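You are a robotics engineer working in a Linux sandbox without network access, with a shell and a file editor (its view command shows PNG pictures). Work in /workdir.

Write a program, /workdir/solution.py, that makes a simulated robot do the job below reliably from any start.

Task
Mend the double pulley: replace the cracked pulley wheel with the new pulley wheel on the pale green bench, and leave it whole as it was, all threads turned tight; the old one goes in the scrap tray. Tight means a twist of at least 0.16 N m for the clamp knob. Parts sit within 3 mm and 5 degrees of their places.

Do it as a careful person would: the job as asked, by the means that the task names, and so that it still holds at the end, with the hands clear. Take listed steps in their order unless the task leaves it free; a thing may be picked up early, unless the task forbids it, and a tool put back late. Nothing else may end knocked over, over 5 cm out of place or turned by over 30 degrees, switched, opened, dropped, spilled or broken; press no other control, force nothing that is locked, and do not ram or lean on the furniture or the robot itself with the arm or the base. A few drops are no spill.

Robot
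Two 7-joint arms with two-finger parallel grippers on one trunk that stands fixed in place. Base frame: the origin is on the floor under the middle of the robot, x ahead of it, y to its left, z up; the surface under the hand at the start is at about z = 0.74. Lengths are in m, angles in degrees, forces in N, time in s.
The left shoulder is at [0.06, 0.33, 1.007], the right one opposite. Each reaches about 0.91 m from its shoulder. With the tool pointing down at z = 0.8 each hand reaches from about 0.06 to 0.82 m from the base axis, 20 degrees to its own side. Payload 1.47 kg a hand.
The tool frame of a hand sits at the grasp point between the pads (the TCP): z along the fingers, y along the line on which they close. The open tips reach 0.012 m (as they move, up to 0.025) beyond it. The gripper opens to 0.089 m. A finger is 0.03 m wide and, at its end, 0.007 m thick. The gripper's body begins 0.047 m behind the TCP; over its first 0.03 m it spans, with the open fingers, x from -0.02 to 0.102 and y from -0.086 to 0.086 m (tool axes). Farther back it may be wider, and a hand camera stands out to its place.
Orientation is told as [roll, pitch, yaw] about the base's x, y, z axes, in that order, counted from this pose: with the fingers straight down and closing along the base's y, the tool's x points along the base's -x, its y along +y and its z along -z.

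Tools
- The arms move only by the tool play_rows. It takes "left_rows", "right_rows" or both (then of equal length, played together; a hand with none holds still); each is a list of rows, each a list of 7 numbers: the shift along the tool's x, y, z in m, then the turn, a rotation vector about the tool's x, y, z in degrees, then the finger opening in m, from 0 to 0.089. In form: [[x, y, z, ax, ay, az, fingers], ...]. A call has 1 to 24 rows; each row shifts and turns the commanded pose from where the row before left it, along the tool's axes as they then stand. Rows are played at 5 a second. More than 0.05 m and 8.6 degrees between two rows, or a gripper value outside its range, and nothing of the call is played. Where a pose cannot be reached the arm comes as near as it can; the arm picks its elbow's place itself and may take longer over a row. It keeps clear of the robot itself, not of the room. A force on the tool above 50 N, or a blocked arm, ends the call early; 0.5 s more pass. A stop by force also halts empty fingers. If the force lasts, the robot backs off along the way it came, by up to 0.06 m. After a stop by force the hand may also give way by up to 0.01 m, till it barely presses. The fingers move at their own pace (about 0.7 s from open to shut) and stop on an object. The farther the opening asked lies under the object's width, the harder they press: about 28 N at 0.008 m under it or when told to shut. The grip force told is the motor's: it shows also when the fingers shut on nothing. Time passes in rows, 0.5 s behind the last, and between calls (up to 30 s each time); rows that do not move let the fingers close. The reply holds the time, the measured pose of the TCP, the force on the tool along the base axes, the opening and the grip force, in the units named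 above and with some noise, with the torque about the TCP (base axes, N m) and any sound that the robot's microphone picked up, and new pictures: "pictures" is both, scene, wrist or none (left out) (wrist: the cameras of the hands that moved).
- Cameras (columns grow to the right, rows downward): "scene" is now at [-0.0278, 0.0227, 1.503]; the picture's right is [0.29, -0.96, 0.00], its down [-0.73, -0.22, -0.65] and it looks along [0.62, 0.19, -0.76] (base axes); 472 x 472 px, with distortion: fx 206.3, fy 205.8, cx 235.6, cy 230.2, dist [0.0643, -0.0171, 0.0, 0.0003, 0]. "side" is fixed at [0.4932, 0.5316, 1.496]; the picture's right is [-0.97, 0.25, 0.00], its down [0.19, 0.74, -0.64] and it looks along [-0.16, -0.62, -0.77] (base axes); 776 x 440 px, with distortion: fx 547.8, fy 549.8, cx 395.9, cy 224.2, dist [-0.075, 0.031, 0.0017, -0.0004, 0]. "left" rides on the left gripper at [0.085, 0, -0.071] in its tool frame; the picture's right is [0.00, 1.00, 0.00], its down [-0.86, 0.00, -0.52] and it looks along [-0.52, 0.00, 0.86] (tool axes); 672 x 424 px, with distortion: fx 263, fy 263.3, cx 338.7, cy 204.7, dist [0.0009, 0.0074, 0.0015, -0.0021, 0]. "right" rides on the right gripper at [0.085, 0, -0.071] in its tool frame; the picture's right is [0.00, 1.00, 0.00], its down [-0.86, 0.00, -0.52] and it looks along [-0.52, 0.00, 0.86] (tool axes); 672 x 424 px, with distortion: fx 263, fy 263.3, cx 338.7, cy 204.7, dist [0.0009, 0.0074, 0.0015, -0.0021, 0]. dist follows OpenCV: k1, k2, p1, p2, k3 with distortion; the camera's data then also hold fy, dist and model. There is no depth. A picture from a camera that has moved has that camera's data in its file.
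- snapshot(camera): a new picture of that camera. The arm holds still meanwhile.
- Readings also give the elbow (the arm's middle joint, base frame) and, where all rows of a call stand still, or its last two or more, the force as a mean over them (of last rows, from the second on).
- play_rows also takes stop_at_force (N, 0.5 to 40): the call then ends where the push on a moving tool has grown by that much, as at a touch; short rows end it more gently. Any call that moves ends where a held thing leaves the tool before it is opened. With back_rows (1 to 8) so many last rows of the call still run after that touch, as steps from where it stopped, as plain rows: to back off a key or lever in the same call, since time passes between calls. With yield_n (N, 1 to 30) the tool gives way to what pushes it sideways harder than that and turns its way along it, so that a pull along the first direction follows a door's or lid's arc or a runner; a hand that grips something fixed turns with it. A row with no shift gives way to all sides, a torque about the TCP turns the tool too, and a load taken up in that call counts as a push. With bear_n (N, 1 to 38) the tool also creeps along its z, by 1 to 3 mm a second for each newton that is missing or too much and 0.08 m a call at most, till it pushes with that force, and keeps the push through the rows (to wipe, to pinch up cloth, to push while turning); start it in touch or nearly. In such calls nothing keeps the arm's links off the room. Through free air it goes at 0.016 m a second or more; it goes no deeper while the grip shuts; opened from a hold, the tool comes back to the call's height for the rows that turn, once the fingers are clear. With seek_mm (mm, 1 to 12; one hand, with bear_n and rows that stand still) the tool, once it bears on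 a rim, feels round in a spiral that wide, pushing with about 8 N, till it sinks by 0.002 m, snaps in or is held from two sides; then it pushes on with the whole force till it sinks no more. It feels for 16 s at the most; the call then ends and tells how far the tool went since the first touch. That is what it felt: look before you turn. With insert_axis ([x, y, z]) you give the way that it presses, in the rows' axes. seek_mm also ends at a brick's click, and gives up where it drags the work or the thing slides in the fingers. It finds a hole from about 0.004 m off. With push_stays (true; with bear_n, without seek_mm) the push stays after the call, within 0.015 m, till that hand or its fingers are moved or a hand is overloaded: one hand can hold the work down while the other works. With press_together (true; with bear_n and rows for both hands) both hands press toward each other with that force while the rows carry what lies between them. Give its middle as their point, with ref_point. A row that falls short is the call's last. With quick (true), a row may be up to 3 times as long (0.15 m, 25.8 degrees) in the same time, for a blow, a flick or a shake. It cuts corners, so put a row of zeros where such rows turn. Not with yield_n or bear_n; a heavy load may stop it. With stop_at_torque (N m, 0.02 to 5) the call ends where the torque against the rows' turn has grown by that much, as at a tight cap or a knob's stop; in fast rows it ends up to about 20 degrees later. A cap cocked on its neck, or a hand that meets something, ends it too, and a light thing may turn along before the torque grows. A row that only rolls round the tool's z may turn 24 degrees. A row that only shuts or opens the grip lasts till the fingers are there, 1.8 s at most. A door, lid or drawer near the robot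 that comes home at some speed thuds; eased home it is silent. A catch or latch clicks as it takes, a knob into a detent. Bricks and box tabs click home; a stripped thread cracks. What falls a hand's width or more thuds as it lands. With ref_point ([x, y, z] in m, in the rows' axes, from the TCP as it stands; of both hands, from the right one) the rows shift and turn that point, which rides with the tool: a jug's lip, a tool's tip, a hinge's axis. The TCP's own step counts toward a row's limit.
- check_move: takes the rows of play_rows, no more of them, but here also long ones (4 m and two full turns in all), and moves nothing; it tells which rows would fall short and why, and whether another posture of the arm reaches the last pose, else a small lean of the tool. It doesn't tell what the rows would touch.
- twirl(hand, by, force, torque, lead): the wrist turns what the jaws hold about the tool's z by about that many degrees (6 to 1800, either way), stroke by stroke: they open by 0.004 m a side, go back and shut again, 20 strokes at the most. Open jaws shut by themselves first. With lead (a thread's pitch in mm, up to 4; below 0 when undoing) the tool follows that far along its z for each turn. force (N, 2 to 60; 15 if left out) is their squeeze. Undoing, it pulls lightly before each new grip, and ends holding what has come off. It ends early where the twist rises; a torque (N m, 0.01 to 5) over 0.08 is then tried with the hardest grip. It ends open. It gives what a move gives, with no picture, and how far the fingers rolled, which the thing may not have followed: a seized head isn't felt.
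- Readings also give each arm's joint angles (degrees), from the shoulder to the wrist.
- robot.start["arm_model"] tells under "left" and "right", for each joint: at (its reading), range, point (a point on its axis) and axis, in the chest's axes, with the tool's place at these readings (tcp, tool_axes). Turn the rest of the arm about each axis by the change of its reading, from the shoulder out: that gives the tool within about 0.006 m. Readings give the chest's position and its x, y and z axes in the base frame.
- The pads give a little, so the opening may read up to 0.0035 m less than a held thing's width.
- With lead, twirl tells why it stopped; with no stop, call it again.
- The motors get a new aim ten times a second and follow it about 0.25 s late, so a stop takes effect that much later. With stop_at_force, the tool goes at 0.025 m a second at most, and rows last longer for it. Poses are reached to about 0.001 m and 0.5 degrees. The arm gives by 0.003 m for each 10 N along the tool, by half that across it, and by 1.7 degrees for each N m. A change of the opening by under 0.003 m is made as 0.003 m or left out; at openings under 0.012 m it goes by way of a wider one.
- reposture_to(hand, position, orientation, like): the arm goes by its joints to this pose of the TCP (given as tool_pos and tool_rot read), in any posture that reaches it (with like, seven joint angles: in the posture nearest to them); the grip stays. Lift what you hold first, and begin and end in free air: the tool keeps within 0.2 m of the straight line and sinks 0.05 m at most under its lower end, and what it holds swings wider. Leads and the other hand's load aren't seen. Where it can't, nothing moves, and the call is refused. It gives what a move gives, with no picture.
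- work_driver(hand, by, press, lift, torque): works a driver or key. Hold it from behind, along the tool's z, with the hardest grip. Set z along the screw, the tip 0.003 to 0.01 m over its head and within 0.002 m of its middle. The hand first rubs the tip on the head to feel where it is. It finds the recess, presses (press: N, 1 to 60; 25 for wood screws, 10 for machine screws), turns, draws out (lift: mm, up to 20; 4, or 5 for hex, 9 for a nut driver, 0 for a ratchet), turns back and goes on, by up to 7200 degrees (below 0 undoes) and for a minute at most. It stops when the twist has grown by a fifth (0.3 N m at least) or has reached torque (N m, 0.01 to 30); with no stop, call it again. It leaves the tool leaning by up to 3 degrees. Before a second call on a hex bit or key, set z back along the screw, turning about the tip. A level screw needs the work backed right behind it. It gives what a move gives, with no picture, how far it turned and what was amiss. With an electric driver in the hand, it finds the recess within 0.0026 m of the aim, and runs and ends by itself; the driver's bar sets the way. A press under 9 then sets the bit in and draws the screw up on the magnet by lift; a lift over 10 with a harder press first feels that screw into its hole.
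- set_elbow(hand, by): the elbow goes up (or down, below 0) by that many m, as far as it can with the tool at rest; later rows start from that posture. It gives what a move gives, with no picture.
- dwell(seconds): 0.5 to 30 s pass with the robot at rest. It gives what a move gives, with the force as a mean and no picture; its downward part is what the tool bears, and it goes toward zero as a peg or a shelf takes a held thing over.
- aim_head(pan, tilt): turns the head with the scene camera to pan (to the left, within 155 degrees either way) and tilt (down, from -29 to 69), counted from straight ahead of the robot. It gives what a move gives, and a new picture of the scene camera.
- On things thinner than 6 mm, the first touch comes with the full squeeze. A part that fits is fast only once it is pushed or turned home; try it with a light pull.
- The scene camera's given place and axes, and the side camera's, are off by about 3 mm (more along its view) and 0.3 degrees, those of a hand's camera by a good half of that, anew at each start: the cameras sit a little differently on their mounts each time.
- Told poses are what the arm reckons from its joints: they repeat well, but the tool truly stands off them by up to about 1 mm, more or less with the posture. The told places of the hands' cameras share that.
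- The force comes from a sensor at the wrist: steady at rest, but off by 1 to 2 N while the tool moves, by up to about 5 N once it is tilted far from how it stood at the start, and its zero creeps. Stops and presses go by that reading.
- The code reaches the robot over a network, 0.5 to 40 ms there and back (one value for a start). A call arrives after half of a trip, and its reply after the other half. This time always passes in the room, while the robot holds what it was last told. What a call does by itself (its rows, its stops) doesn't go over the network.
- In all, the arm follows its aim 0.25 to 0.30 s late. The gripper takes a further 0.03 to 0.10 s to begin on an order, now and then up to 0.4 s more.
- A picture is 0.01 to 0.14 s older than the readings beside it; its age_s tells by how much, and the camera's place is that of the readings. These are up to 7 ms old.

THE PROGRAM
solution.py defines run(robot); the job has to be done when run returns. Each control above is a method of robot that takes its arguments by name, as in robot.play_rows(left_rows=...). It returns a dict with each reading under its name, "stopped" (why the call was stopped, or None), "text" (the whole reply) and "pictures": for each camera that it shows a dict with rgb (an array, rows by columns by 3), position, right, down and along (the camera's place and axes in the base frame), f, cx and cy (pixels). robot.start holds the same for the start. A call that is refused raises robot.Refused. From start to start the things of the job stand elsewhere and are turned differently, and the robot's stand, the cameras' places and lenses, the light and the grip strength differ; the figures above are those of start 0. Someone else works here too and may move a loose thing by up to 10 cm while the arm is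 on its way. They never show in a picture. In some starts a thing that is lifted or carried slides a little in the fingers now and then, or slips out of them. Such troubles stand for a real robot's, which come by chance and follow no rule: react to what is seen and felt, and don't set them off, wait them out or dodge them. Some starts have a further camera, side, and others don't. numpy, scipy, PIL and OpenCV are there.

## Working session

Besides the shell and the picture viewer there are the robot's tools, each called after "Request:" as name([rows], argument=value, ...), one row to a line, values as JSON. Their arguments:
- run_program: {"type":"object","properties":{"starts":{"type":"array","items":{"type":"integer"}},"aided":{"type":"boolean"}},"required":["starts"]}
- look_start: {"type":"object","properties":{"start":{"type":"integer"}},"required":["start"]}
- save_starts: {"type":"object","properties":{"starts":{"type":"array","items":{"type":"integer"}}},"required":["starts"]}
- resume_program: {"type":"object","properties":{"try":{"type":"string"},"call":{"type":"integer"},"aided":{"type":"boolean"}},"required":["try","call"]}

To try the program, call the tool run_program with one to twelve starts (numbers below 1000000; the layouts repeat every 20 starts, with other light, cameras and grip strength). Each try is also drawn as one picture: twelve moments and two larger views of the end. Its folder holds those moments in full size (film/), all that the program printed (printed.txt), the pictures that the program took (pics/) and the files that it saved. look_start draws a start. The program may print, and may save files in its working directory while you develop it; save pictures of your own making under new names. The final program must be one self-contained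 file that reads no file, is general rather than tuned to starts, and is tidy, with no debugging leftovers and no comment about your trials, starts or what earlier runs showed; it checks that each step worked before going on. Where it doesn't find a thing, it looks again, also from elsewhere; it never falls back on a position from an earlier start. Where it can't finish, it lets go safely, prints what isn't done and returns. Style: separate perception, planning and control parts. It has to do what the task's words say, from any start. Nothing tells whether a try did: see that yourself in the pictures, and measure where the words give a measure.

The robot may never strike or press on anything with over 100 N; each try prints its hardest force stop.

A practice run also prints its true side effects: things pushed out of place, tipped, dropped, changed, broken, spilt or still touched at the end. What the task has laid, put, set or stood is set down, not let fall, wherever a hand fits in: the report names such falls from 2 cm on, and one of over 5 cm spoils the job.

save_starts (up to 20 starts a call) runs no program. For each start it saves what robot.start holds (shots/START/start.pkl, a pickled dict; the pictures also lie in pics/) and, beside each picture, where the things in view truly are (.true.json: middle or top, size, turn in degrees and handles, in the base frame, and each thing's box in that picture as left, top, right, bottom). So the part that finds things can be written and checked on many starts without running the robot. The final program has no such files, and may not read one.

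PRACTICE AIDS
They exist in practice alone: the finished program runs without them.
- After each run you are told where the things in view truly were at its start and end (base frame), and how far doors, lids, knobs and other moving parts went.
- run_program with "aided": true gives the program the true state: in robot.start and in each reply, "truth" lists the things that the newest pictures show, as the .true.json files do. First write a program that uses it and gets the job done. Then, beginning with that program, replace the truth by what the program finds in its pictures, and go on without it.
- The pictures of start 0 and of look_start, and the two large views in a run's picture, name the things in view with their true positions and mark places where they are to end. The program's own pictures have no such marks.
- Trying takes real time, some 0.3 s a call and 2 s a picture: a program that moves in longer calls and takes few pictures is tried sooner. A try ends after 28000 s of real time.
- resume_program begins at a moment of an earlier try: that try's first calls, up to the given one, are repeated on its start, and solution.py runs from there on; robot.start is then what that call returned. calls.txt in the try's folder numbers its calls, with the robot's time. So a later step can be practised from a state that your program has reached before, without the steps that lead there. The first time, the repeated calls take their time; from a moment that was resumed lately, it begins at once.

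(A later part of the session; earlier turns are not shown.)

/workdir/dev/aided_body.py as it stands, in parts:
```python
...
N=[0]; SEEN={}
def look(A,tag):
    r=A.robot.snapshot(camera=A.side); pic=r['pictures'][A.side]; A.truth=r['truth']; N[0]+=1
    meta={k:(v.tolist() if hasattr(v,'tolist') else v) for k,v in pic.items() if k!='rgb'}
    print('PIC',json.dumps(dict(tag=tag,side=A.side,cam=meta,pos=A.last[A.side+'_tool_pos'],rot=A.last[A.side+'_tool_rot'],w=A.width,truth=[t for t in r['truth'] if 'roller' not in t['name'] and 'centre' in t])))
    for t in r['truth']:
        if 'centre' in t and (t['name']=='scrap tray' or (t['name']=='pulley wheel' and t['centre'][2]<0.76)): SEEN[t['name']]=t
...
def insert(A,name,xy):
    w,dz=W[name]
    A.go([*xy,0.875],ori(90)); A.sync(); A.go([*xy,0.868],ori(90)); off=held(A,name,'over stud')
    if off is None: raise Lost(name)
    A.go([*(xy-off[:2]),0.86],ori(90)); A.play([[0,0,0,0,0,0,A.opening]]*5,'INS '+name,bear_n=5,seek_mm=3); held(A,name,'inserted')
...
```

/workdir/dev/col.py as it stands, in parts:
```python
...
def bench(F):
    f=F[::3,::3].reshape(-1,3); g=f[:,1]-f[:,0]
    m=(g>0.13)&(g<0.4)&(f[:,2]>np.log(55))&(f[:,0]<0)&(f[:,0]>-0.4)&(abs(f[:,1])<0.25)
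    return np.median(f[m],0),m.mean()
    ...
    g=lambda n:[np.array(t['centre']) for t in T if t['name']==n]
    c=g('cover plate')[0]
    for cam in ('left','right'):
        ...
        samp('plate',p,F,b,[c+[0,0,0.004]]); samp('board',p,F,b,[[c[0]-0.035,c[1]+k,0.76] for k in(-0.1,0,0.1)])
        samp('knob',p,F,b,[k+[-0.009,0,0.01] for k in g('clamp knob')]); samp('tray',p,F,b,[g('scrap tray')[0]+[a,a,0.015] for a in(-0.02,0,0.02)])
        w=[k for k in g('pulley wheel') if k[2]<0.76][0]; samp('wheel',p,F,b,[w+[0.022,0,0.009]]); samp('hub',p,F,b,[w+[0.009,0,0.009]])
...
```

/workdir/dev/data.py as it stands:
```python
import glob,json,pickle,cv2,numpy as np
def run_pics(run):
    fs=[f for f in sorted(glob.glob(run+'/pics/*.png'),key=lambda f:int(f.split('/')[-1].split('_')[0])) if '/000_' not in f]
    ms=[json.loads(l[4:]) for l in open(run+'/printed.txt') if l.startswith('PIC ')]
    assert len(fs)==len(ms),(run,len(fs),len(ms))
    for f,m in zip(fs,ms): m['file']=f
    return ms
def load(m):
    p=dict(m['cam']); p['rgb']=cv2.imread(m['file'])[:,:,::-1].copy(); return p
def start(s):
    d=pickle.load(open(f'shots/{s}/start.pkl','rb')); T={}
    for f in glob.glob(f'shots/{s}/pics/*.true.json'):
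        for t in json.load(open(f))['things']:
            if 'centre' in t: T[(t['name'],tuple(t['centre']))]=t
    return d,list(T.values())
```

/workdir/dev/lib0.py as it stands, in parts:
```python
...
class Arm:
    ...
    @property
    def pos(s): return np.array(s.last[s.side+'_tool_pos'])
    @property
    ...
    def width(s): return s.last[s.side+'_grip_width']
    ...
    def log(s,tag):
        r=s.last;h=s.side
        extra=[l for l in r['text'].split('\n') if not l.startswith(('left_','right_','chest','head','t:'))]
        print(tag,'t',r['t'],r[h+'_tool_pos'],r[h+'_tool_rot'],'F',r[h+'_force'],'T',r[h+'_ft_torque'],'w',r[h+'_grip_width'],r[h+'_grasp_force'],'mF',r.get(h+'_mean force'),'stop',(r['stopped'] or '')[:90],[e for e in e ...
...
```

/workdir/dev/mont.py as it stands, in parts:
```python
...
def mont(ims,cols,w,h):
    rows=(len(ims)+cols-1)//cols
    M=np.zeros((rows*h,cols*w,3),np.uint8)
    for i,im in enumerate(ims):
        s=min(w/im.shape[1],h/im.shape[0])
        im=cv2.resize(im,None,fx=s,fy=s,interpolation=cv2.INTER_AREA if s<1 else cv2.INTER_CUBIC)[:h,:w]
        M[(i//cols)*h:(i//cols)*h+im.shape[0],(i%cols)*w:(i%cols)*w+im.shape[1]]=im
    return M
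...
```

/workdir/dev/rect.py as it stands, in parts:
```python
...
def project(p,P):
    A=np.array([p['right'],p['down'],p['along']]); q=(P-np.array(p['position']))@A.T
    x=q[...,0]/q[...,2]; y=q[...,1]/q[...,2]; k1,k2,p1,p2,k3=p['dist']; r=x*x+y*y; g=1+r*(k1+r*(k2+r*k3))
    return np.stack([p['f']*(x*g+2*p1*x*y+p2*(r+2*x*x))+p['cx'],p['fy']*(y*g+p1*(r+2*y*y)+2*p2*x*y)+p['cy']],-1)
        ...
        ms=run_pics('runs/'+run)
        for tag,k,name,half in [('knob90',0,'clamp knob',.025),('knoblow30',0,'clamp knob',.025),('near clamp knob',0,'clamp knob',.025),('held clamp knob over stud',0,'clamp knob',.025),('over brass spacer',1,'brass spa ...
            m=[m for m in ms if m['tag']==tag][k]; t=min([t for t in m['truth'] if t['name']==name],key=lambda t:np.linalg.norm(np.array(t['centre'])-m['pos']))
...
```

View /workdir/dev/a.png

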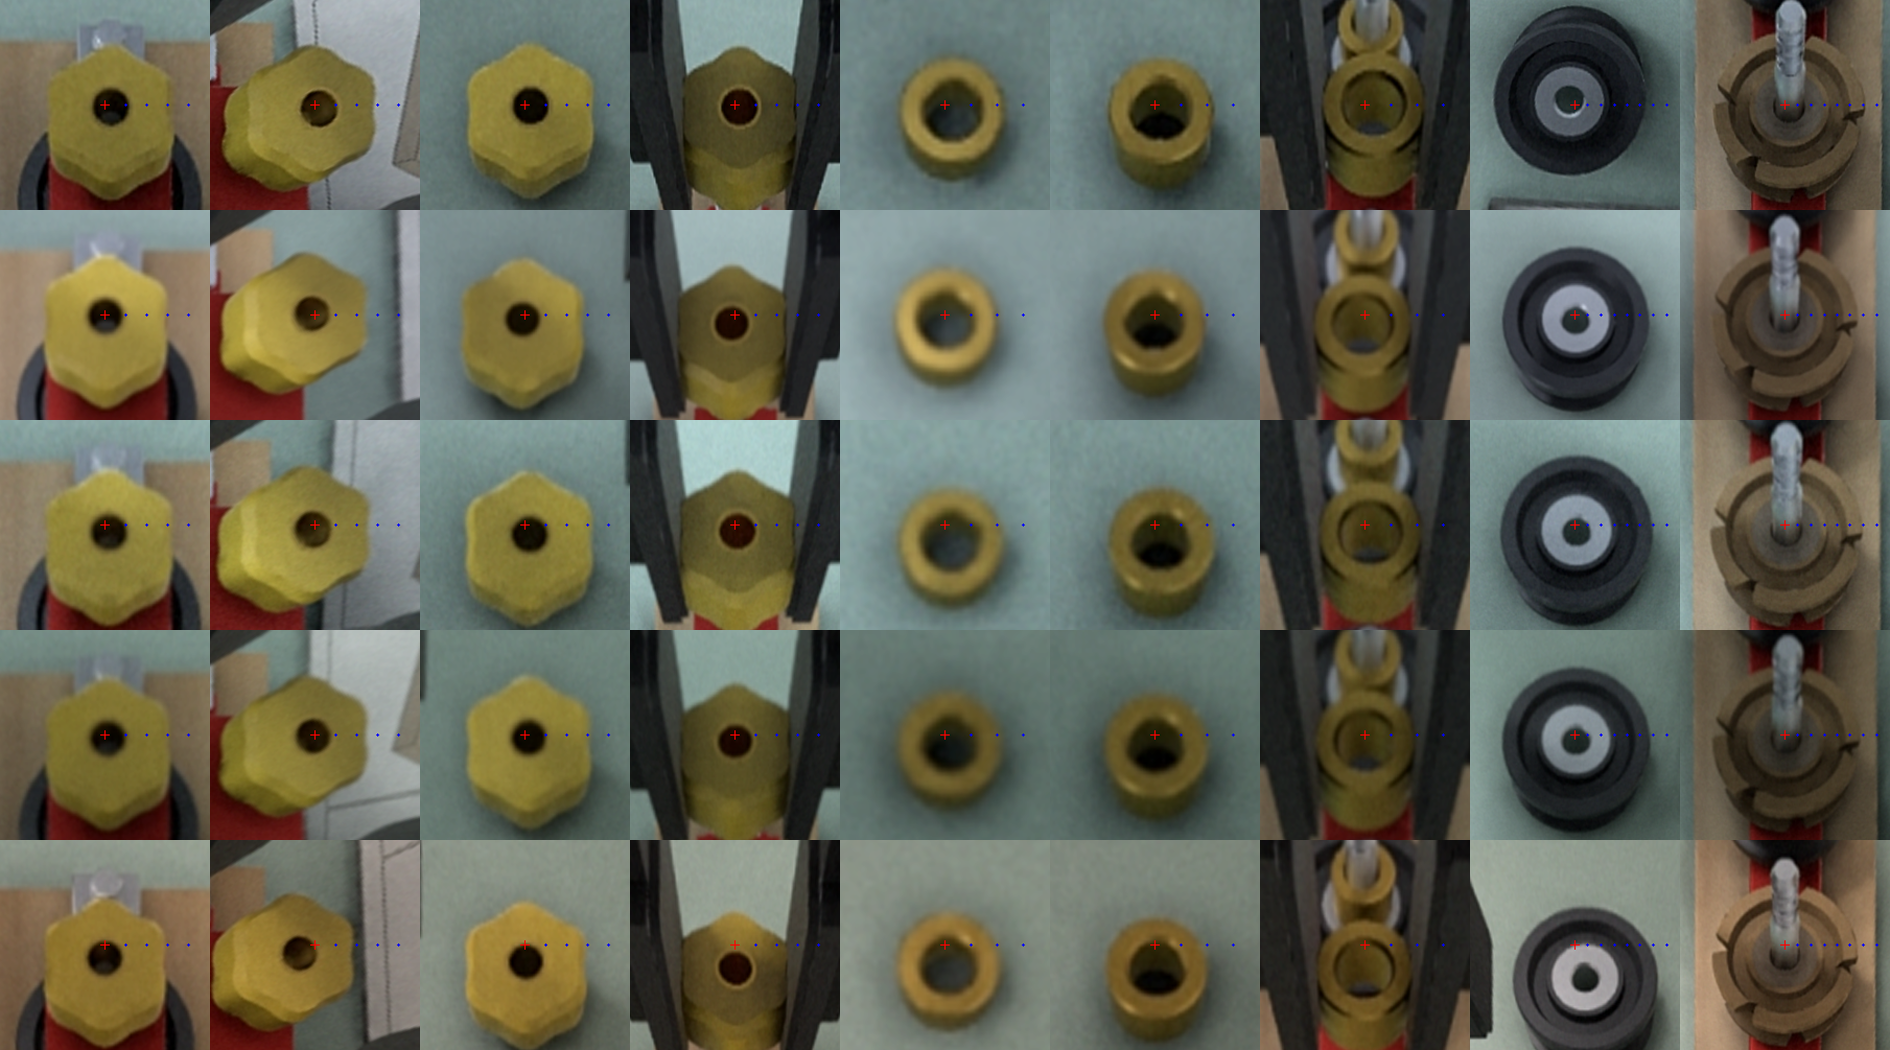

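```bash
cd /workdir && cat > src/a_head.py <<'E'
"""Mend the double pulley: swap its cracked wheel for the new one and scrap the old one.

The file has four parts: perception (pictures to places), planning (where to park, how to
turn the hand, how high to travel), control (moves of one hand) and the job's steps.
Lengths are in m, angles in degrees, forces in N.
"""
from dataclasses import dataclass

import cv2
import numpy as np
from scipy import ndimage
from scipy.optimize import least_squares
from scipy.spatial.transform import Rotation

ROUGH_BENCH_Z = 0.74
STUD_SPACING = 0.08
THREAD_PITCH = 0.00125

# Heights over the bench.
WHEEL_SEAT = 0.030
SPACER_SEAT = 0.048
PLATE_SEAT = 0.058
KNOB_SEAT = 0.066
THREAD_START = 0.0745
STUD_TOP = 0.0825


class Failure(Exception):
    """A step of the job could not be done."""


class Slipped(Exception):
    """The held part has left the fingers."""


def direction(angle):
    """Unit vectors in the bench's plane at these angles."""
    angle = np.radians(angle)
    return np.stack([np.cos(angle), np.sin(angle)], axis=-1)


def heading(vector):
    return float(np.degrees(np.arctan2(vector[1], vector[0])))


def turned(points, angle):
    return points @ np.array([direction(angle), direction(angle + 90)])


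def nearest_angle(angle, to, period=360):
    """The angle, give or take whole periods, that lies nearest to another."""
    return to + (angle - to + period / 2) % period - period / 2


def distance(a, b):
    return float(np.linalg.norm(np.asarray(a)[:2] - np.asarray(b)[:2]))


E
cat > src/b_perception.py <<'E'
# ======================================================================================
# Perception
# ======================================================================================

@dataclass(eq=False)
class Outline:
    """An edge of a part, inside which a look (a colour, or light or dark) is stronger."""
    look: str
    points: np.ndarray
    normals: np.ndarray
    top: float
    bottom: float

    @property
    def radius(self):
        return float(np.linalg.norm(self.points, axis=1).max())


def circle(look, radius, top, bottom=None, lobes=0.0):
    angles = np.arange(0, 360, 7.5)
    radii = radius - lobes * np.cos(np.radians(6 * (angles - 90)))
    normals = direction(angles)
    return Outline(look, normals * radii[:, None], normals, top, top if bottom is None else bottom)


def rectangle(look, length, width, top):
    along = np.linspace(-0.8, 0.8, 12)
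    side = np.stack([np.ones_like(along), along], axis=1)
    corners = (0, 90, 180, 270)
    points = np.concatenate([turned(side, a) for a in corners]) * [length / 2, width / 2]
    return Outline(look, points, np.repeat(direction(corners), len(along), axis=0), top, 0.0)


@dataclass(eq=False)
class Kind:
    """A kind of thing. A hand at the thing's own yaw closes across its width."""
    name: str
    length: float
    width: float
    height: float
    period: float
    outlines: tuple


KNOB_BORE = circle("dark", 0.0042, 0.021)
KNOB = Kind("clamp knob", 0.032, 0.028, 0.021, 60,
            (circle("yellow", 0.0149, 0.020, 0.011, lobes=0.0011), KNOB_BORE))
SPACER = Kind("brass spacer", 0.020, 0.020, 0.010, 0, (circle("yellow", 0.010, 0.0095, 0.0005),))
PLATE = Kind("cover plate", 0.116, 0.034, 0.008, 180, (rectangle("red", 0.116, 0.034, 0.008),))
NEW_WHEEL = Kind("new pulley wheel", 0.058, 0.058, 0.018, 0,
                 (circle("light", 0.0135, 0.018), circle("dark", 0.029, 0.0175, 0.0005),
                  circle("dark", 0.005, 0.018)))
OLD_WHEEL = Kind("cracked pulley wheel", 0.058, 0.058, 0.018, 0,
                 (circle("brown", 0.029, 0.0175, 0.0005), circle("dark", 0.005, 0.018)))
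TRAY = Kind("scrap tray", 0.100, 0.130, 0.030, 180, (rectangle("grey", 0.100, 0.130, 0.030),))


@dataclass
class Sighting:
    xy: np.ndarray
    yaw: float
    score: float


def ramp(values, low, high):
    return np.clip((values - low) / (high - low), 0, 1)


def pixel_looks(rgb):
    """How far each pixel has each look. Colours are judged against the bench's pale green."""
    logs = np.log(cv2.GaussianBlur(rgb.astype(np.float32), (0, 0), 0.9) + 6)
    warm, sallow = logs[..., 0] - logs[..., 1], logs[..., 1] - logs[..., 2]
    greenish = (sallow - warm > 0.09) & (warm < -0.02) & (abs(sallow) < 0.2) & (logs[..., 1] > 4)
    if greenish.sum() > 500:
        warm, sallow = warm - np.median(warm[greenish]), sallow - np.median(sallow[greenish])
    light = 2 * logs[..., :2].mean(axis=2)
    return {
        "light": light,
        "dark": -light,
        "green": ramp(np.hypot(warm, sallow), 0.09, 0.04) * ramp(logs[..., 1], 3.5, 3.8),
        "grey": ramp(0.5 * warm - 0.87 * sallow, 0.03, 0.10) * ramp(warm, 0.3, 0.2)
        * ramp(warm, -0.1, -0.03),
        "yellow": ramp(sallow, 0.15, 0.45) * ramp(sallow - warm, 0.0, 0.15),
        "red": ramp(warm, 0.4, 0.9) * ramp(sallow, 0.5, 0.3),
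        "brown": ramp(warm, 0.08, 0.2) * ramp(warm, 0.7, 0.5) * ramp(sallow, 0.0, 0.1)
        * ramp(sallow - warm, 0.15, 0.05),
    }


class View:
    """A picture with its camera. A mount is a small shift and turn of the camera's given pose."""

    def __init__(self, picture, mount=(0.0,) * 6):
        self.picture = picture
        self.looks = pixel_looks(picture["rgb"])
        self.set_mount(mount)

    def set_mount(self, mount):
        axes = np.array([self.picture[k] for k in ("right", "down", "along")], float)
        self.position = np.array(self.picture["position"], float) + np.array(mount[:3]) @ axes
        self.axes = Rotation.from_rotvec(mount[3:], degrees=True).as_matrix() @ axes

    def project(self, xy, z):
        """The columns and rows of these points; far outside the picture if behind the camera."""
        points = np.concatenate([xy, np.broadcast_to(z, xy.shape[:-1])[..., None]], axis=-1)
        local = (points - self.position) @ self.axes.T
        depth = np.maximum(local[..., 2], 1e-3)
        x, y = np.clip(local[..., 0] / depth, -1.5, 1.5), np.clip(local[..., 1] / depth, -1.5, 1.5)
        camera = self.picture
        k1, k2, p1, p2, k3 = camera.get("dist", (0,) * 5)
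        r2 = x * x + y * y
        gain = 1 + r2 * (k1 + r2 * (k2 + r2 * k3))
        across = x * gain + 2 * p1 * x * y + p2 * (r2 + 2 * x * x)
        down = y * gain + p1 * (r2 + 2 * y * y) + 2 * p2 * x * y
        return camera["f"] * across + camera["cx"], camera.get("fy", camera["f"]) * down + camera["cy"]

    def sample(self, look, xy, z):
        """The look at these points; NaN where they lie outside the picture."""
        columns, rows = self.project(xy, z)
        return ndimage.map_coordinates(self.looks[look], [rows, columns], order=1, cval=np.nan)

    def pixel_size(self, xy, z):
        return float(np.linalg.norm(self.position - [*xy, z])) / self.picture["f"]


def grid(centre, half, step):
    ticks = np.arange(-round(half / step), round(half / step) + 1) * step
    return np.stack(np.meshgrid(ticks, ticks, indexing="ij"), axis=-1) + centre


def edge_score(view, outline, centres, yaw, foot, gap):
    """For each centre: how well, from -1 to 1, the picture shows the outline around it."""
    normals = turned(outline.normals, yaw)
    points = centres[:, None] + turned(outline.points, yaw)
    faces_camera = ((view.position[:2] - points) * normals).sum(axis=-1) > 0
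    z = foot + np.where(faces_camera, outline.bottom, outline.top)
    step = (view.sample(outline.look, points - gap * normals, z)
            - view.sample(outline.look, points + gap * normals, z))
    return np.tanh(1.5 * np.nan_to_num(step)).mean(axis=1)


def fit(view, outlines, period, xy, foot, reach):
    """Fit outlines within reach of xy, from coarse to fine. The thing stands at height foot."""
    pixel = view.pixel_size(xy, foot)

    def scores(centres, yaw, gap):
        return np.mean([edge_score(view, o, centres, yaw, foot, min(gap, 0.7 * o.radius))
                        for o in outlines], axis=0)

    step, turn = reach / 5, 6.0
    centres, yaws = grid(xy, reach, step).reshape(-1, 2), np.arange(0, period or 1, turn)
    while step > 0.00004:
        table = np.array([scores(centres, yaw, max(step, 1.2 * pixel)) for yaw in yaws])
        row, column = np.unravel_index(table.argmax(), table.shape)
        xy, yaw, step, turn = centres[column], yaws[row], step / 2, turn / 2
        centres = grid(xy, 2 * step, step).reshape(-1, 2)
        yaws = yaw + turn * np.arange(-2, 3) if period else [0]
    return Sighting(xy, float(yaw), float(scores(xy[None], yaw, max(0.002, 3 * pixel))[0]))


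def find(view, kind, foot, around, within, least=0.55):
    """All things of a kind that the view shows near a place, the clearest first."""
    outline = kind.outlines[0]
    step = outline.radius / 8
    cells = grid(around, within + 2 * outline.radius, step)
    shade = view.sample(outline.look, cells, foot + (outline.top + outline.bottom) / 2)
    seen = np.isfinite(shade)
    shade = np.where(seen, shade, np.nanmedian(view.looks[outline.look]))
    radii = np.linalg.norm(grid(0, 14, 1), axis=-1)
    inside, outside = radii <= 7, (radii >= 10) & (radii <= 14)
    blob = cv2.filter2D(shade, -1, inside / inside.sum() - outside / outside.sum())
    peaks = seen & (blob == ndimage.maximum_filter(blob, 9)) & (blob > 0.12)
    seeds = cells[peaks][np.argsort(-blob[peaks])[:8]]
    fits = [fit(view, kind.outlines, kind.period, seed, foot, outline.radius / 2) for seed in seeds]
    fits = [s for s in fits if s.score >= least and distance(s.xy, around) <= within]
    return sorted(fits, key=lambda s: -s.score)


def calibrate(views, studs, bench):
    """The camera's mount and the studs' places that best explain the knobs' bores in all views."""
    top = bench + KNOB_SEAT + KNOB.height
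    marks = []
    for view in views:
        for index, stud in enumerate(studs):
            bore = fit(view, (KNOB_BORE,), 0, stud, bench + KNOB_SEAT, 0.008)
            if bore.score > 0.6:
                marks.append((view, index, np.array(view.project(bore.xy, top))))
    if min(sum(index == k for _, index, _ in marks) for k in (0, 1)) < 3:
        return None

    def misfit(values):
        mount, places = values[:6], values[6:].reshape(2, 2)
        for view in views:
            view.set_mount(mount)
        pixels = [np.array(view.project(places[index], top)) - pixel for view, index, pixel in marks]
        return np.concatenate([np.ravel(pixels) / 0.5, mount[:3] / 0.003, mount[3:] / 0.25])

    start = np.concatenate([np.zeros(6), np.ravel(studs)])
    best = least_squares(misfit, start, loss="soft_l1", x_scale=[0.001] * 3 + [0.2] * 3 + [0.001] * 4)
    calibrate.dbg=(np.round(best.fun[:-6].reshape(-1,2)*0.5,1).tolist())
    if np.median(abs(best.fun[:-6])) > 3:
        return None
    return best.x[:6], best.x[6:].reshape(2, 2)


E
cat > dev/t1.py <<'E'
import sys,time; sys.path.insert(0,'dev')
from data import *
exec(open('src/a_head.py').read()+open('src/b_perception.py').read())
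np.set_printoptions(precision=2,suppress=True,linewidth=200)
K={'clamp knob':KNOB,'brass spacer':SPACER,'cover plate':PLATE,'pulley wheel':NEW_WHEEL,'cracked pulley wheel':OLD_WHEEL,'scrap tray':TRAY}
import pickle
M={}
for run in ['008_start1','010_start2','010_start3','010_start4','010_start5','010_start11']:
    ms=run_pics('runs/'+run); d,T=start(int(run.split('start')[1]))
    c=np.array([t for t in T if t['name']=='cover plate'][0]['centre'][:2]); studs=np.array([c+[0,.04],c-[0,.04]])
    vs=[View(load(m)) for m in ms if m['tag'].startswith('knob')][:5]
    t=time.time(); r=calibrate(vs,studs,0.74)
    if r is None: print(run,'none',len(vs)); continue
    print(run,r[0]*[1e3,1e3,1e3,1,1,1],((r[1]-studs)*1e3).ravel(),round(time.time()-t,1),calibrate.dbg); M[run]=r[0]
pickle.dump(M,open('dev/mounts.pkl','wb'))
E
python dev/t1.py
```

```text
008_start1 [-0.07 -0.23 -0.08 -0.11 -0.19 -0.09] [ 0.27  0.19  0.73 -0.24] 0.1 [[0.0, -0.5], [0.5, 0.1], [0.4, 0.1], [-0.4, -1.2], [-2.9, 4.3], [0.1, -0.5], [0.4, 0.0], [-0.2, 0.7]]
010_start2 [1.34 0.54 2.32 0.03 0.01 0.02] [ 0.06  0.2   0.48 -0.67] 0.1 [[0.2, 0.2], [-1.8, -0.1], [0.7, -0.5], [-0.2, 0.4], [0.3, -1.5], [-4.7, 3.2], [0.6, -0.0], [0.2, -0.2], [-0.2, 0.2]]
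010_start3 [-0.63  1.07 -0.46 -0.09 -0.07 -0.04] [0.48 0.63 1.83 0.67] 0.1 [[0.2, -0.4], [0.1, -0.1], [0.3, 0.2], [-0.0, -1.0], [-1.7, 4.3], [-0.0, -0.3], [0.5, -0.1], [-0.2, 2.6]]
010_start4 [ 0.61  1.72  3.09 -0.04 -0.11 -0.05] [ 0.02  0.13  1.27 -0.92] 0.1 [[0.2, 0.2], [0.1, -0.6], [0.3, 0.2], [0.0, -0.8], [-5.2, 6.6], [0.3, -0.7], [0.0, -0.2], [-0.2, 2.1]]
010_start5 [-0.36  0.89  0.25 -0.05 -0.09 -0.05] [0.52 0.12 1.32 0.06] 0.1 [[0.6, 0.0], [-0.6, -0.8], [0.2, -0.1], [-0.2, 0.2], [0.0, -0.8], [-0.7, 7.5], [0.2, -0.3], [0.1, 0.2], [0.1, 0.4]]
010_start11 [-0.17  2.87 -0.71  0.02 -0.03 -0.02] [-0.03  0.06 -0.12  0.53] 0.1 [[0.1, -0.5], [-0.4, -0.5], [0.3, 0.0], [-0.6, 2.1], [-0.1, -0.1], [0.0, 0.2], [0.1, 0.1], [0.2, 0.1]]
```

```bash
cd /workdir && cat > dev/t2.py <<'E'
import sys,time; sys.path.insert(0,'dev')
from data import *
exec(open('src/a_head.py').read()+open('src/b_perception.py').read())
np.set_printoptions(precision=1,suppress=True,linewidth=200)
K={'clamp knob':KNOB,'brass spacer':SPACER,'cover plate':PLATE,'pulley wheel':NEW_WHEEL,'cracked pulley wheel':OLD_WHEEL,'scrap tray':TRAY}
import pickle
M=pickle.load(open('dev/mounts.pkl','rb'))
from collections import defaultdict
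out=defaultdict(list)
for run in M:
    ms=run_pics('runs/'+run)
    for i,m in enumerate(ms):
        tg=m['tag'].split(' ',1)
        name='scrap tray' if tg[0]=='tray' else tg[1] if tg[0] in('over','near','put') else None
        if not name: continue
        t=min([t for t in m['truth'] if t['name']==name],key=lambda t:distance(t['centre'],m['pos']))
        if t['foot_top_z'][0]>0.75: continue
        v=View(load(m),M[run]); k=K[name]; t0=time.time()
        f=find(v,k,0.74 if name[:2]!='cr' else .744,np.array(m['pos'][:2]),0.13,least=0.3)
        good=[s for s in f if distance(s.xy,t['centre'])<0.015]
        bad=[s for s in f if min(distance(s.xy,q['centre']) for q in m['truth'] if q['name']==name)>0.015]
        s=good[0] if good else None
        out[m['tag']].append(('%.1f,%.1f%s s%.2f'%(*((s.xy-t['centre'][:2])*1e3),' y%.0f'%(nearest_angle(s.yaw-t['yaw'],0,k.period)) if k.period else '',s.score) if s else 'MISS')+(' bad%.2f'%bad[0].score if bad else ''))
for k,v in out.items(): print(k,'|',' | '.join(v))
print(time.time()-t0)
E
python dev/t2.py
```

```text
put clamp knob | 0.2,-0.2 y2 s0.94 bad0.37 | 0.4,-0.8 y2 s0.95 | -0.1,0.1 y1 s0.95 | 0.0,-0.1 y1 s0.93 | 0.3,-0.3 y2 s0.95 | 0.9,-1.4 y1 s0.95 | 0.6,-0.4 y1 s0.95 | -0.4,-0.4 y1 s0.94 | 0.8,-0.7 y2 s0.95 | 0.6,-1.0 y2 s0.94 | 0.1,-0.9 y-0 s0.95 | 0.2,-1.1 y-0 s0.95
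put cover plate | 0.3,-2.5 y0 s0.68 bad0.38 | 0.4,1.3 y-0 s0.71 bad0.36 | 1.0,-2.8 y-0 s0.68 bad0.32 | -0.5,1.4 y-0 s0.86 | 0.4,1.1 y0 s0.68 bad0.34 | -0.4,2.3 y-0 s0.68 bad0.35
put brass spacer | 0.3,-1.2 s0.91 bad0.48 | -0.1,0.2 s0.91 | 0.5,-0.5 s0.91 bad0.48 | -0.0,-0.9 s0.91 | 0.3,-0.9 s0.91 bad0.43 | 0.3,-1.1 s0.91 bad0.43
tray | 0.9,2.2 y0 s0.70 | -0.3,0.6 y-1 s0.66 | 0.5,2.9 y-1 s0.67 | -0.2,3.0 y0 s0.68 | 0.2,2.2 y-0 s0.66 | -0.4,1.7 y0 s0.68
put cracked pulley wheel | 0.5,-0.1 s0.91 bad0.47 | 0.7,0.7 s0.91 | 0.5,0.2 s0.91 | 0.0,0.0 s0.89 bad0.40 | 0.4,-0.5 s0.91 bad0.34 | -0.7,-0.1 s0.90
over pulley wheel | -1.0,1.4 s0.97 | 1.0,0.1 s0.98 | 0.5,0.3 s0.98 bad0.35 | 1.1,-0.8 s0.97 | 0.6,-0.9 s0.98 | 0.2,-0.5 s0.98 | 0.1,-0.1 s0.98
near pulley wheel | -0.9,1.0 s0.99 | 0.8,-0.9 s0.98 | -0.2,-0.7 s0.98 | 0.6,-1.3 s0.99 bad0.36 | 3.8,-8.6 s0.98 | -0.3,-0.2 s0.99
over brass spacer | 0.2,0.5 s0.91 | 0.6,0.3 s0.90 bad0.37 | 0.1,-0.4 s0.90 | 0.9,-0.5 s0.91 bad0.37 | 0.7,-0.2 s0.91 bad0.37
near brass spacer | -0.2,-0.1 s0.90 | 0.3,0.1 s0.90 bad0.35 | 0.3,-0.9 s0.90 | 0.3,-0.7 s0.90 bad0.49 | 0.4,-0.6 s0.90 bad0.47
over cover plate | 0.6,-0.4 y-0 s0.90 bad0.35 | 1.3,1.2 y-0 s0.77 bad0.35 | -0.6,0.1 y0 s0.90 bad0.40 | 0.9,-0.1 y0 s0.84 bad0.35 | -0.0,1.1 y0 s0.89 bad0.39
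near cover plate | 0.8,-0.1 y-0 s0.88 bad0.38 | 0.8,-2.6 y-0 s0.68 bad0.41 | -0.7,1.0 y0 s0.88 bad0.33 | 0.5,0.6 y0 s0.68 bad0.41 | 0.1,1.9 y-0 s0.68 bad0.36
over clamp knob | -0.0,0.5 y0 s0.95 | 0.5,-0.1 y0 s0.95 | 0.1,0.2 y2 s0.95 | 0.9,-0.6 y2 s0.95 | 0.3,-0.1 y1 s0.95 | -0.6,-0.5 y0 s0.95 | 1.3,-0.2 y1 s0.95 | 0.8,-0.8 y2 s0.95 | 0.2,0.1 y-1 s0.95 | 0.5,-0.5 y0 s0.95
near clamp knob | 0.0,-0.1 y-0 s0.95 | -0.1,-0.4 y0 s0.95 | 0.1,-0.5 y2 s0.95 | 0.6,-1.0 y0 s0.95 | 0.2,-1.0 y1 s0.95 | -0.2,-0.6 y-1 s0.95 | 1.1,-0.3 y1 s0.95 | 0.5,-1.3 y0 s0.95 | 0.3,-0.9 y-1 s0.95 | -0.4,-1.1 y-1 s0.95
0.08925771713256836
```

```bash
cd /workdir && cat > dev/t3.py <<'E'
import sys,time; sys.path.insert(0,'dev')
from data import *
exec(open('src/a_head.py').read()+open('src/b_perception.py').read())
np.set_printoptions(precision=1,suppress=True,linewidth=200)
K={'clamp knob':(KNOB,.806),'pulley wheel':(NEW_WHEEL,.74),'scrap tray':(TRAY,.74)}
def ev(v,T):
    o=[]
    for name,(k,z) in K.items():
        f=find(v,k,z,np.array([.5,.08]),0.45,least=0.3)
        tt=[t for t in T if t['name']==name and abs(t['foot_top_z'][0]-z)<.01]
        txt=''
        for t in tt:
            g=[s for s in f if distance(s.xy,t['centre'])<0.02]
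            txt+=' %.0f/%.2f'%(distance(g[0].xy,t['centre'])*1e3,g[0].score) if g else ' --'
        bad=[s for s in f if min(distance(s.xy,q['centre']) for q in tt)>0.02]
        o.append(txt+(' b%.2f'%bad[0].score if bad and bad[0].score>.45 else ''))
    return ';'.join(o)
for s in range(20):
    d,T=start(s); t0=time.time()
    print(s,' || '.join(ev(View(d['pictures'][c]),T) for c in ('left','right','scene')))
print(time.time()-t0)
for run in ['008_start1','010_start2','010_start3','010_start4','010_start5','010_start11']:
    ms=run_pics('runs/'+run); d,T=start(int(run.split('start')[1]))
    print(run,' || '.join(ev(View(load(m)),T) for m in ms if m['tag']=='survey'))
E
python dev/t3.py
```

```text
0  3/0.94 3/0.92 b0.47; 4/0.98; 4/0.79 ||  3/0.94 3/0.95 b0.62; --; 2/0.66 b0.46 ||  5/0.54 3/0.50; 4/0.77; 4/0.90
1  1/0.94 1/0.95 b0.63; 1/0.99; 5/0.60 ||  3/0.95 2/0.95 b0.67; 3/1.00; 0/0.83 ||  5/0.48 3/0.51; 4/0.53; 5/0.89 b0.46
2  4/0.95 9/0.53 b0.75; 4/0.99; 6/0.80 ||  2/0.95 1/0.95; 3/0.75; 2/0.80 ||  3/0.53 3/0.57; --; 3/0.89
3  2/0.92 2/0.94 b0.49; 0/0.99; 5/0.73 ||  4/0.94 4/0.95; 5/1.00; 3/0.87 ||  12/0.58 13/0.60; 12/0.70; 15/0.90 b0.45
4  2/0.94 4/0.95 b0.60; 3/0.99; 3/0.70 ||  2/0.94 2/0.95 b0.63; 3/0.82; 0/0.91 b0.46 ||  4/0.60 5/0.60; 3/0.79; 8/0.74 b0.46
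5  1/0.93 1/0.92 b0.46; 2/0.98; 2/0.68 ||  1/0.95 1/0.95; 3/0.98 b0.56; 2/0.89 b0.53 ||  7/0.64 7/0.69; 7/0.70; 6/0.77 b0.53
6  1/0.95 2/0.95 b0.60; 2/0.98; -- b0.46 ||  4/0.95 4/0.95 b0.62; --; 3/0.64 ||  4/0.57 4/0.60; 4/0.71; 4/0.86 b0.48
7  5/0.91 4/0.93 b0.46; 4/0.98; 4/0.73 ||  4/0.95 3/0.94; 4/0.99 b0.60; 3/0.90 ||  1/0.51 2/0.54; 1/0.67; 5/0.89 b0.50
8  2/0.94 2/0.95 b0.64; 2/0.99; 3/0.56 ||  1/0.95 1/0.95 b0.60; 1/0.90; 1/0.91 b0.48 ||  4/0.70 3/0.75; 5/0.90; 2/0.85 b0.52
9  3/0.94 5/0.93 b0.66; 2/0.99; 2/0.72 ||  4/0.95 3/0.95 b0.57; 7/0.99; 3/0.90 b0.46 ||  3/0.68 4/0.72; 4/0.69; 5/0.89 b0.50
10  5/0.94 5/0.94 b0.52; 5/0.99; 5/0.73 ||  2/0.95 2/0.95 b0.62; 2/1.00; 2/0.86 ||  5/0.58 4/0.66; 5/0.62; 2/0.89 b0.50
11  5/0.94 5/0.95 b0.63; 3/0.97; 5/0.55 ||  2/0.95 3/0.94; 4/0.99; 5/0.89 b0.46 ||  5/0.58 3/0.56; 2/0.72; 1/0.89
12  1/0.94 2/0.95 b0.61; 2/0.98; 2/0.69 ||  3/0.94 2/0.95; 5/1.00; 3/0.90 b0.48 ||  7/0.52 6/0.52; 5/0.59; 6/0.90
13  4/0.93 5/0.94; 3/0.98; 6/0.69 ||  2/0.95 2/0.95; 3/1.00; 3/0.90 ||  12/0.58 12/0.59; 10/0.74; 10/0.89 b0.46
14  3/0.95 3/0.95 b0.63; 2/0.98; 5/0.60 b0.47 ||  2/0.94 2/0.95 b0.60; --; 3/0.60 b0.49 ||  8/0.54 8/0.62; 8/0.67; 9/0.90 b0.55
15  3/0.94 4/0.95 b0.61; 1/0.98; 5/0.69 b0.45 ||  1/0.95 1/0.95 b0.67; 2/1.00; 3/0.91 b0.46 ||  5/0.50 5/0.49; 4/0.66; 7/0.90 b0.45
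16  2/0.94 2/0.95 b0.67; 2/0.99; 4/0.70 ||  3/0.92 4/0.95; 2/1.00; 3/0.73 b0.46 ||  4/0.55 4/0.54; 2/0.64; 4/0.89 b0.45
17  4/0.94 4/0.95 b0.50; 4/0.99; 3/0.91 b0.47 ||  2/0.94 2/0.95 b0.59; 1/0.98; -- ||  10/0.54 9/0.53; 10/0.56; 10/0.90 b0.48
18  7/0.94 7/0.95 b0.60; 8/0.99; 7/0.69 b0.47 ||  1/0.95 1/0.95 b0.65; 1/0.97; 2/0.57 ||  2/0.57 3/0.57; 3/0.64; 2/0.90 b0.48
19  1/0.95 2/0.95 b0.46; 0/0.98; -- b0.50 ||  2/0.95 2/0.95 b0.46; 3/0.94; 2/0.38 ||  3/0.63 2/0.61; 3/0.78; 0/0.90 b0.46
4.3521764278411865
008_start1  5/0.90 3/0.93 b0.70; --; 2/0.80 ||  3/0.94 3/0.91 b0.75; 2/0.99; 4/0.43 b0.46 ||  1/0.95 0/0.94 b0.77; 1/0.99; 4/0.53 ||  1/0.95 2/0.95 b0.62; 1/0.92; --
010_start2  1/0.92 1/0.94 b0.68; --; 3/0.72 ||  4/0.95 5/0.92; 4/0.99; 12/0.42 ||  3/0.95 3/0.95 b0.80; --; 5/0.78 ||  4/0.95 5/0.95 b0.59; 4/0.99; --
010_start3  7/0.90 5/0.92; --; 2/0.82 b0.46 ||  3/0.93 3/0.91 b0.70; 1/0.99; 4/0.44 ||  1/0.95 1/0.95 b0.71; 1/0.99; 5/0.53 ||  2/0.95 3/0.95; 2/0.95; --
010_start4  2/0.91 2/0.93 b0.69; --; 1/0.86 ||  4/0.81 4/0.92; 3/0.99; 12/0.42 ||  3/0.95 3/0.95 b0.72; 3/0.99; 4/0.71 ||  4/0.95 4/0.95 b0.54; 2/0.75; -- b0.45
010_start5  1/0.91 1/0.94 b0.70; 2/0.99; 2/0.72 ||  1/0.90 1/0.91 b0.66; 1/0.99; 10/0.46 ||  2/0.95 1/0.95 b0.71; 1/0.98; 1/0.62 ||  1/0.95 1/0.95 b0.52; --; --
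010_start11  2/0.90 2/0.93 b0.71; 4/0.99; 4/0.88 b0.47 ||  7/0.90 7/0.92 b0.73; 4/0.99; -- b0.45 ||  5/0.95 5/0.95 b0.78; 2/0.98; 7/0.68 ||  4/0.95 5/0.95 b0.56; --; -- b0.46
```

```bash
cd /workdir && cat > dev/t4.py <<'E'
import sys,time; sys.path.insert(0,'dev')
from data import *; from mont import mont
exec(open('src/a_head.py').read()+open('src/b_perception.py').read())
def vis(v):
    L=v.looks; im=np.zeros(L['red'].shape+(3,))
    for k,c in dict(green=(0,160,0),grey=(200,120,60),yellow=(0,255,255),red=(0,0,255),brown=(30,80,150)).items(): im+=L[k][...,None]*c
    return np.clip(im,0,255).astype(np.uint8)[::-1,::-1]
ims=[]
for run,i in [('010_start11',1),('010_start3',2),('010_start3',63),('010_start2',45)]:
    m=run_pics('runs/'+run)[i]; v=View(load(m)); ims+=[v.picture['rgb'][::-1,::-1,::-1],vis(v)]
cv2.imwrite('dev/a.png',mont(ims,4,490,310))
E
python dev/t4.py
```

```text
(no output)
```

View /workdir/dev/a.png

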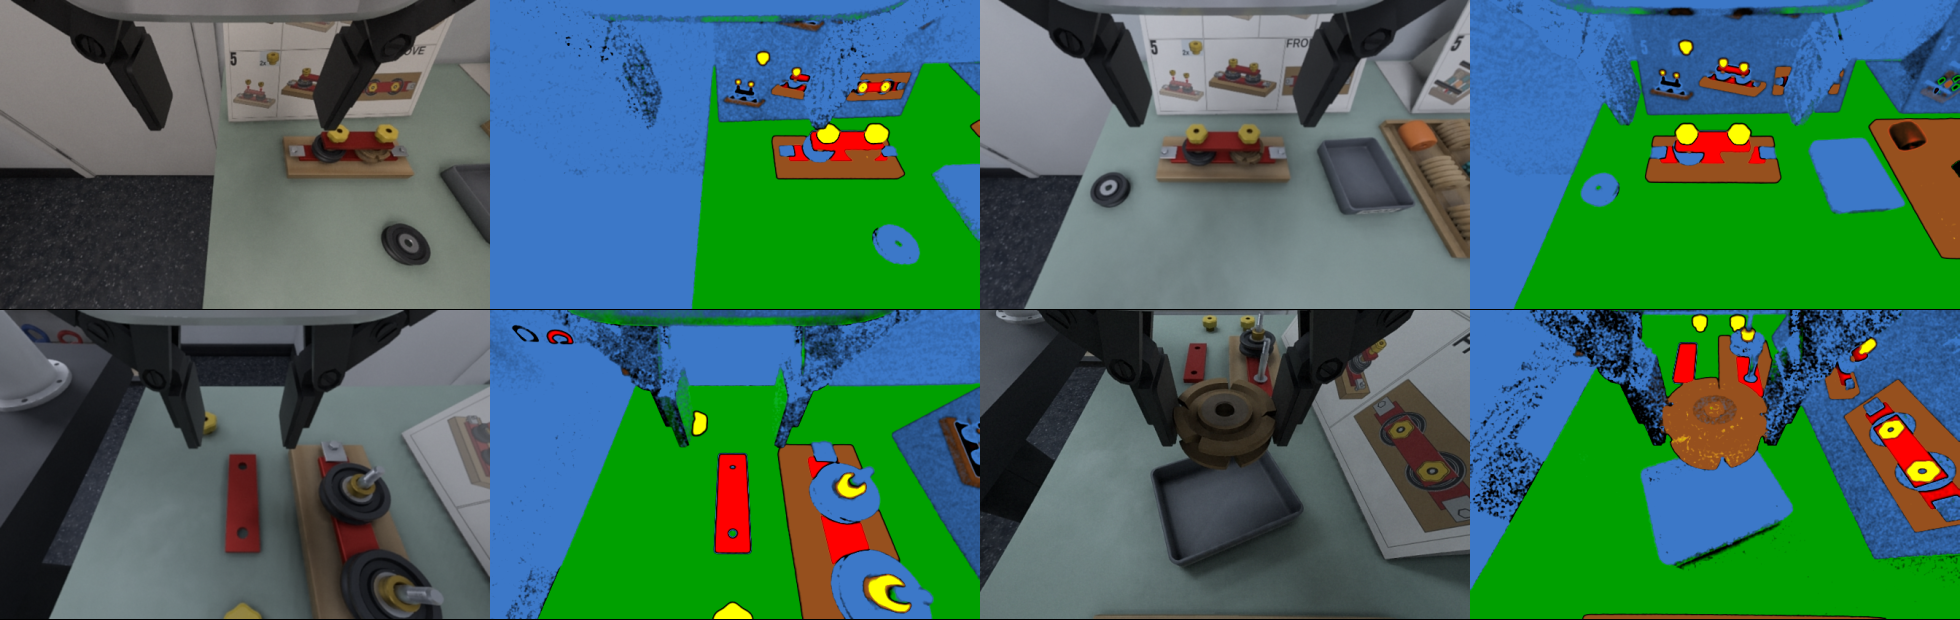

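```bash
cd /workdir && cat > dev/t5.py <<'E'
import sys,time; sys.path.insert(0,'dev')
from data import *; from mont import mont; from rect import project
ims=[]
for s,h in [(3,'right'),(5,'left'),(15,'right'),(10,'left')]:
    d,T=start(s); p=d['pictures']['side']; tcp=np.array(d[h+'_tool_pos'])
    X,Z=np.meshgrid(np.arange(-.15,.12,.0006),np.arange(.34,-.04,-.0006))
    uv=project(p,np.stack([X,0*X,Z],-1)+tcp).astype(np.float32)
    im=cv2.remap(p['rgb'],uv[...,0],uv[...,1],cv2.INTER_CUBIC)[:,:,::-1].copy()
    for x in np.arange(-.14,.12,.02): c=int((x+.15)/.0006); cv2.line(im,(c,0),(c,999),(0,0,255) if abs(x)<.001 else (0,255,255),1) if round(x*100)%4==0 else None
    for z in np.arange(0,.34,.05): r=int((.34-z)/.0006); cv2.line(im,(0,r),(999,r),(0,255,255),1); cv2.putText(im,'%.2f'%z,(2,r-2),0,.5,(0,0,255),1)
    print(s,np.round(np.array(p['position'])-tcp,2)); ims.append(im)
cv2.imwrite('dev/a.png',mont(ims,4,450,634))
import pprint; print(d['arm_model']['left']); print(d['arm_model']['right'])
E
python dev/t5.py
```

```text
3 [-0.07 -0.51  0.23]
5 [0.15 0.42 0.25]
15 [ 0.2  -0.29  0.45]
10 [0.2  0.45 0.32]
{'at': [82.47, -45.93, -44.7, 121.95, -30.56, 93.71, -134.22], 'range': [[-175.0, 175.0], [-116.0, 118.0], [-175.0, 175.0], [-3.0, 181.0], [-175.0, 175.0], [-95.0, 178.0], [-175.0, 175.0]], 'point': [[0.06, 0.33, 0.0], [0.06, 0.33, 0.0], [0.0324, 0.5387, 0.2038], [0.0724, 0.5178, 0.2306], [0.336, 0.3035, 0.3196], [0.336, 0.3035, 0.3196], [0.3893, 0.2492, 0.2227]], 'axis': [[0.0, 0.0, -1.0], [0.9914, 0.131, 0.0], [0.0941, -0.7123, -0.6956], [0.6407, 0.5781, -0.5053], [-0.6964, 0.7147, -0.0652], [0.7161, 0.698, 0.0023], [-0.0019, -0.0013, 1.0]], 'slides': [False, False, False, False, False, False, False], 'tcp': [0.3895, 0.2494, 0.0729], 'tool_axes': [[-1.0, -0.0008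, -0.0019], [-0.0008, 1.0, 0.0013], [0.0019, 0.0013, -1.0]]}
{'at': [61.07, -11.35, -30.71, 112.21, -5.88, 77.65, -147.84], 'range': [[-175.0, 175.0], [-116.0, 118.0], [-175.0, 175.0], [-3.0, 181.0], [-175.0, 175.0], [-95.0, 178.0], [-175.0, 175.0]], 'point': [[0.06, -0.33, 0.0], [0.06, -0.33, 0.0], [0.0321, -0.3805, 0.2873], [0.077, -0.3547, 0.2962], [0.3785, -0.1747, 0.2982], [0.3785, -0.1747, 0.2982], [0.4429, -0.1343, 0.2012]], 'axis': [[0.0, 0.0, 1.0], [-0.8752, 0.4837, 0.0], [-0.0952, -0.1722, 0.9805], [-0.5104, 0.8541, 0.1005], [0.8273, 0.5195, -0.2139], [-0.5317, 0.8469, 0.0004], [-0.0003, 0.0003, -1.0]], 'slides': [False, False, False, False, False, False, False], 'tcp': [0.4428, -0.1343, 0.0514], 'tool_axes': [[-1.0, 0.0006, 0.0003], [0.0006, 1.0, 0.0003], [-0.0003, 0.0003, -1.0]]}
```

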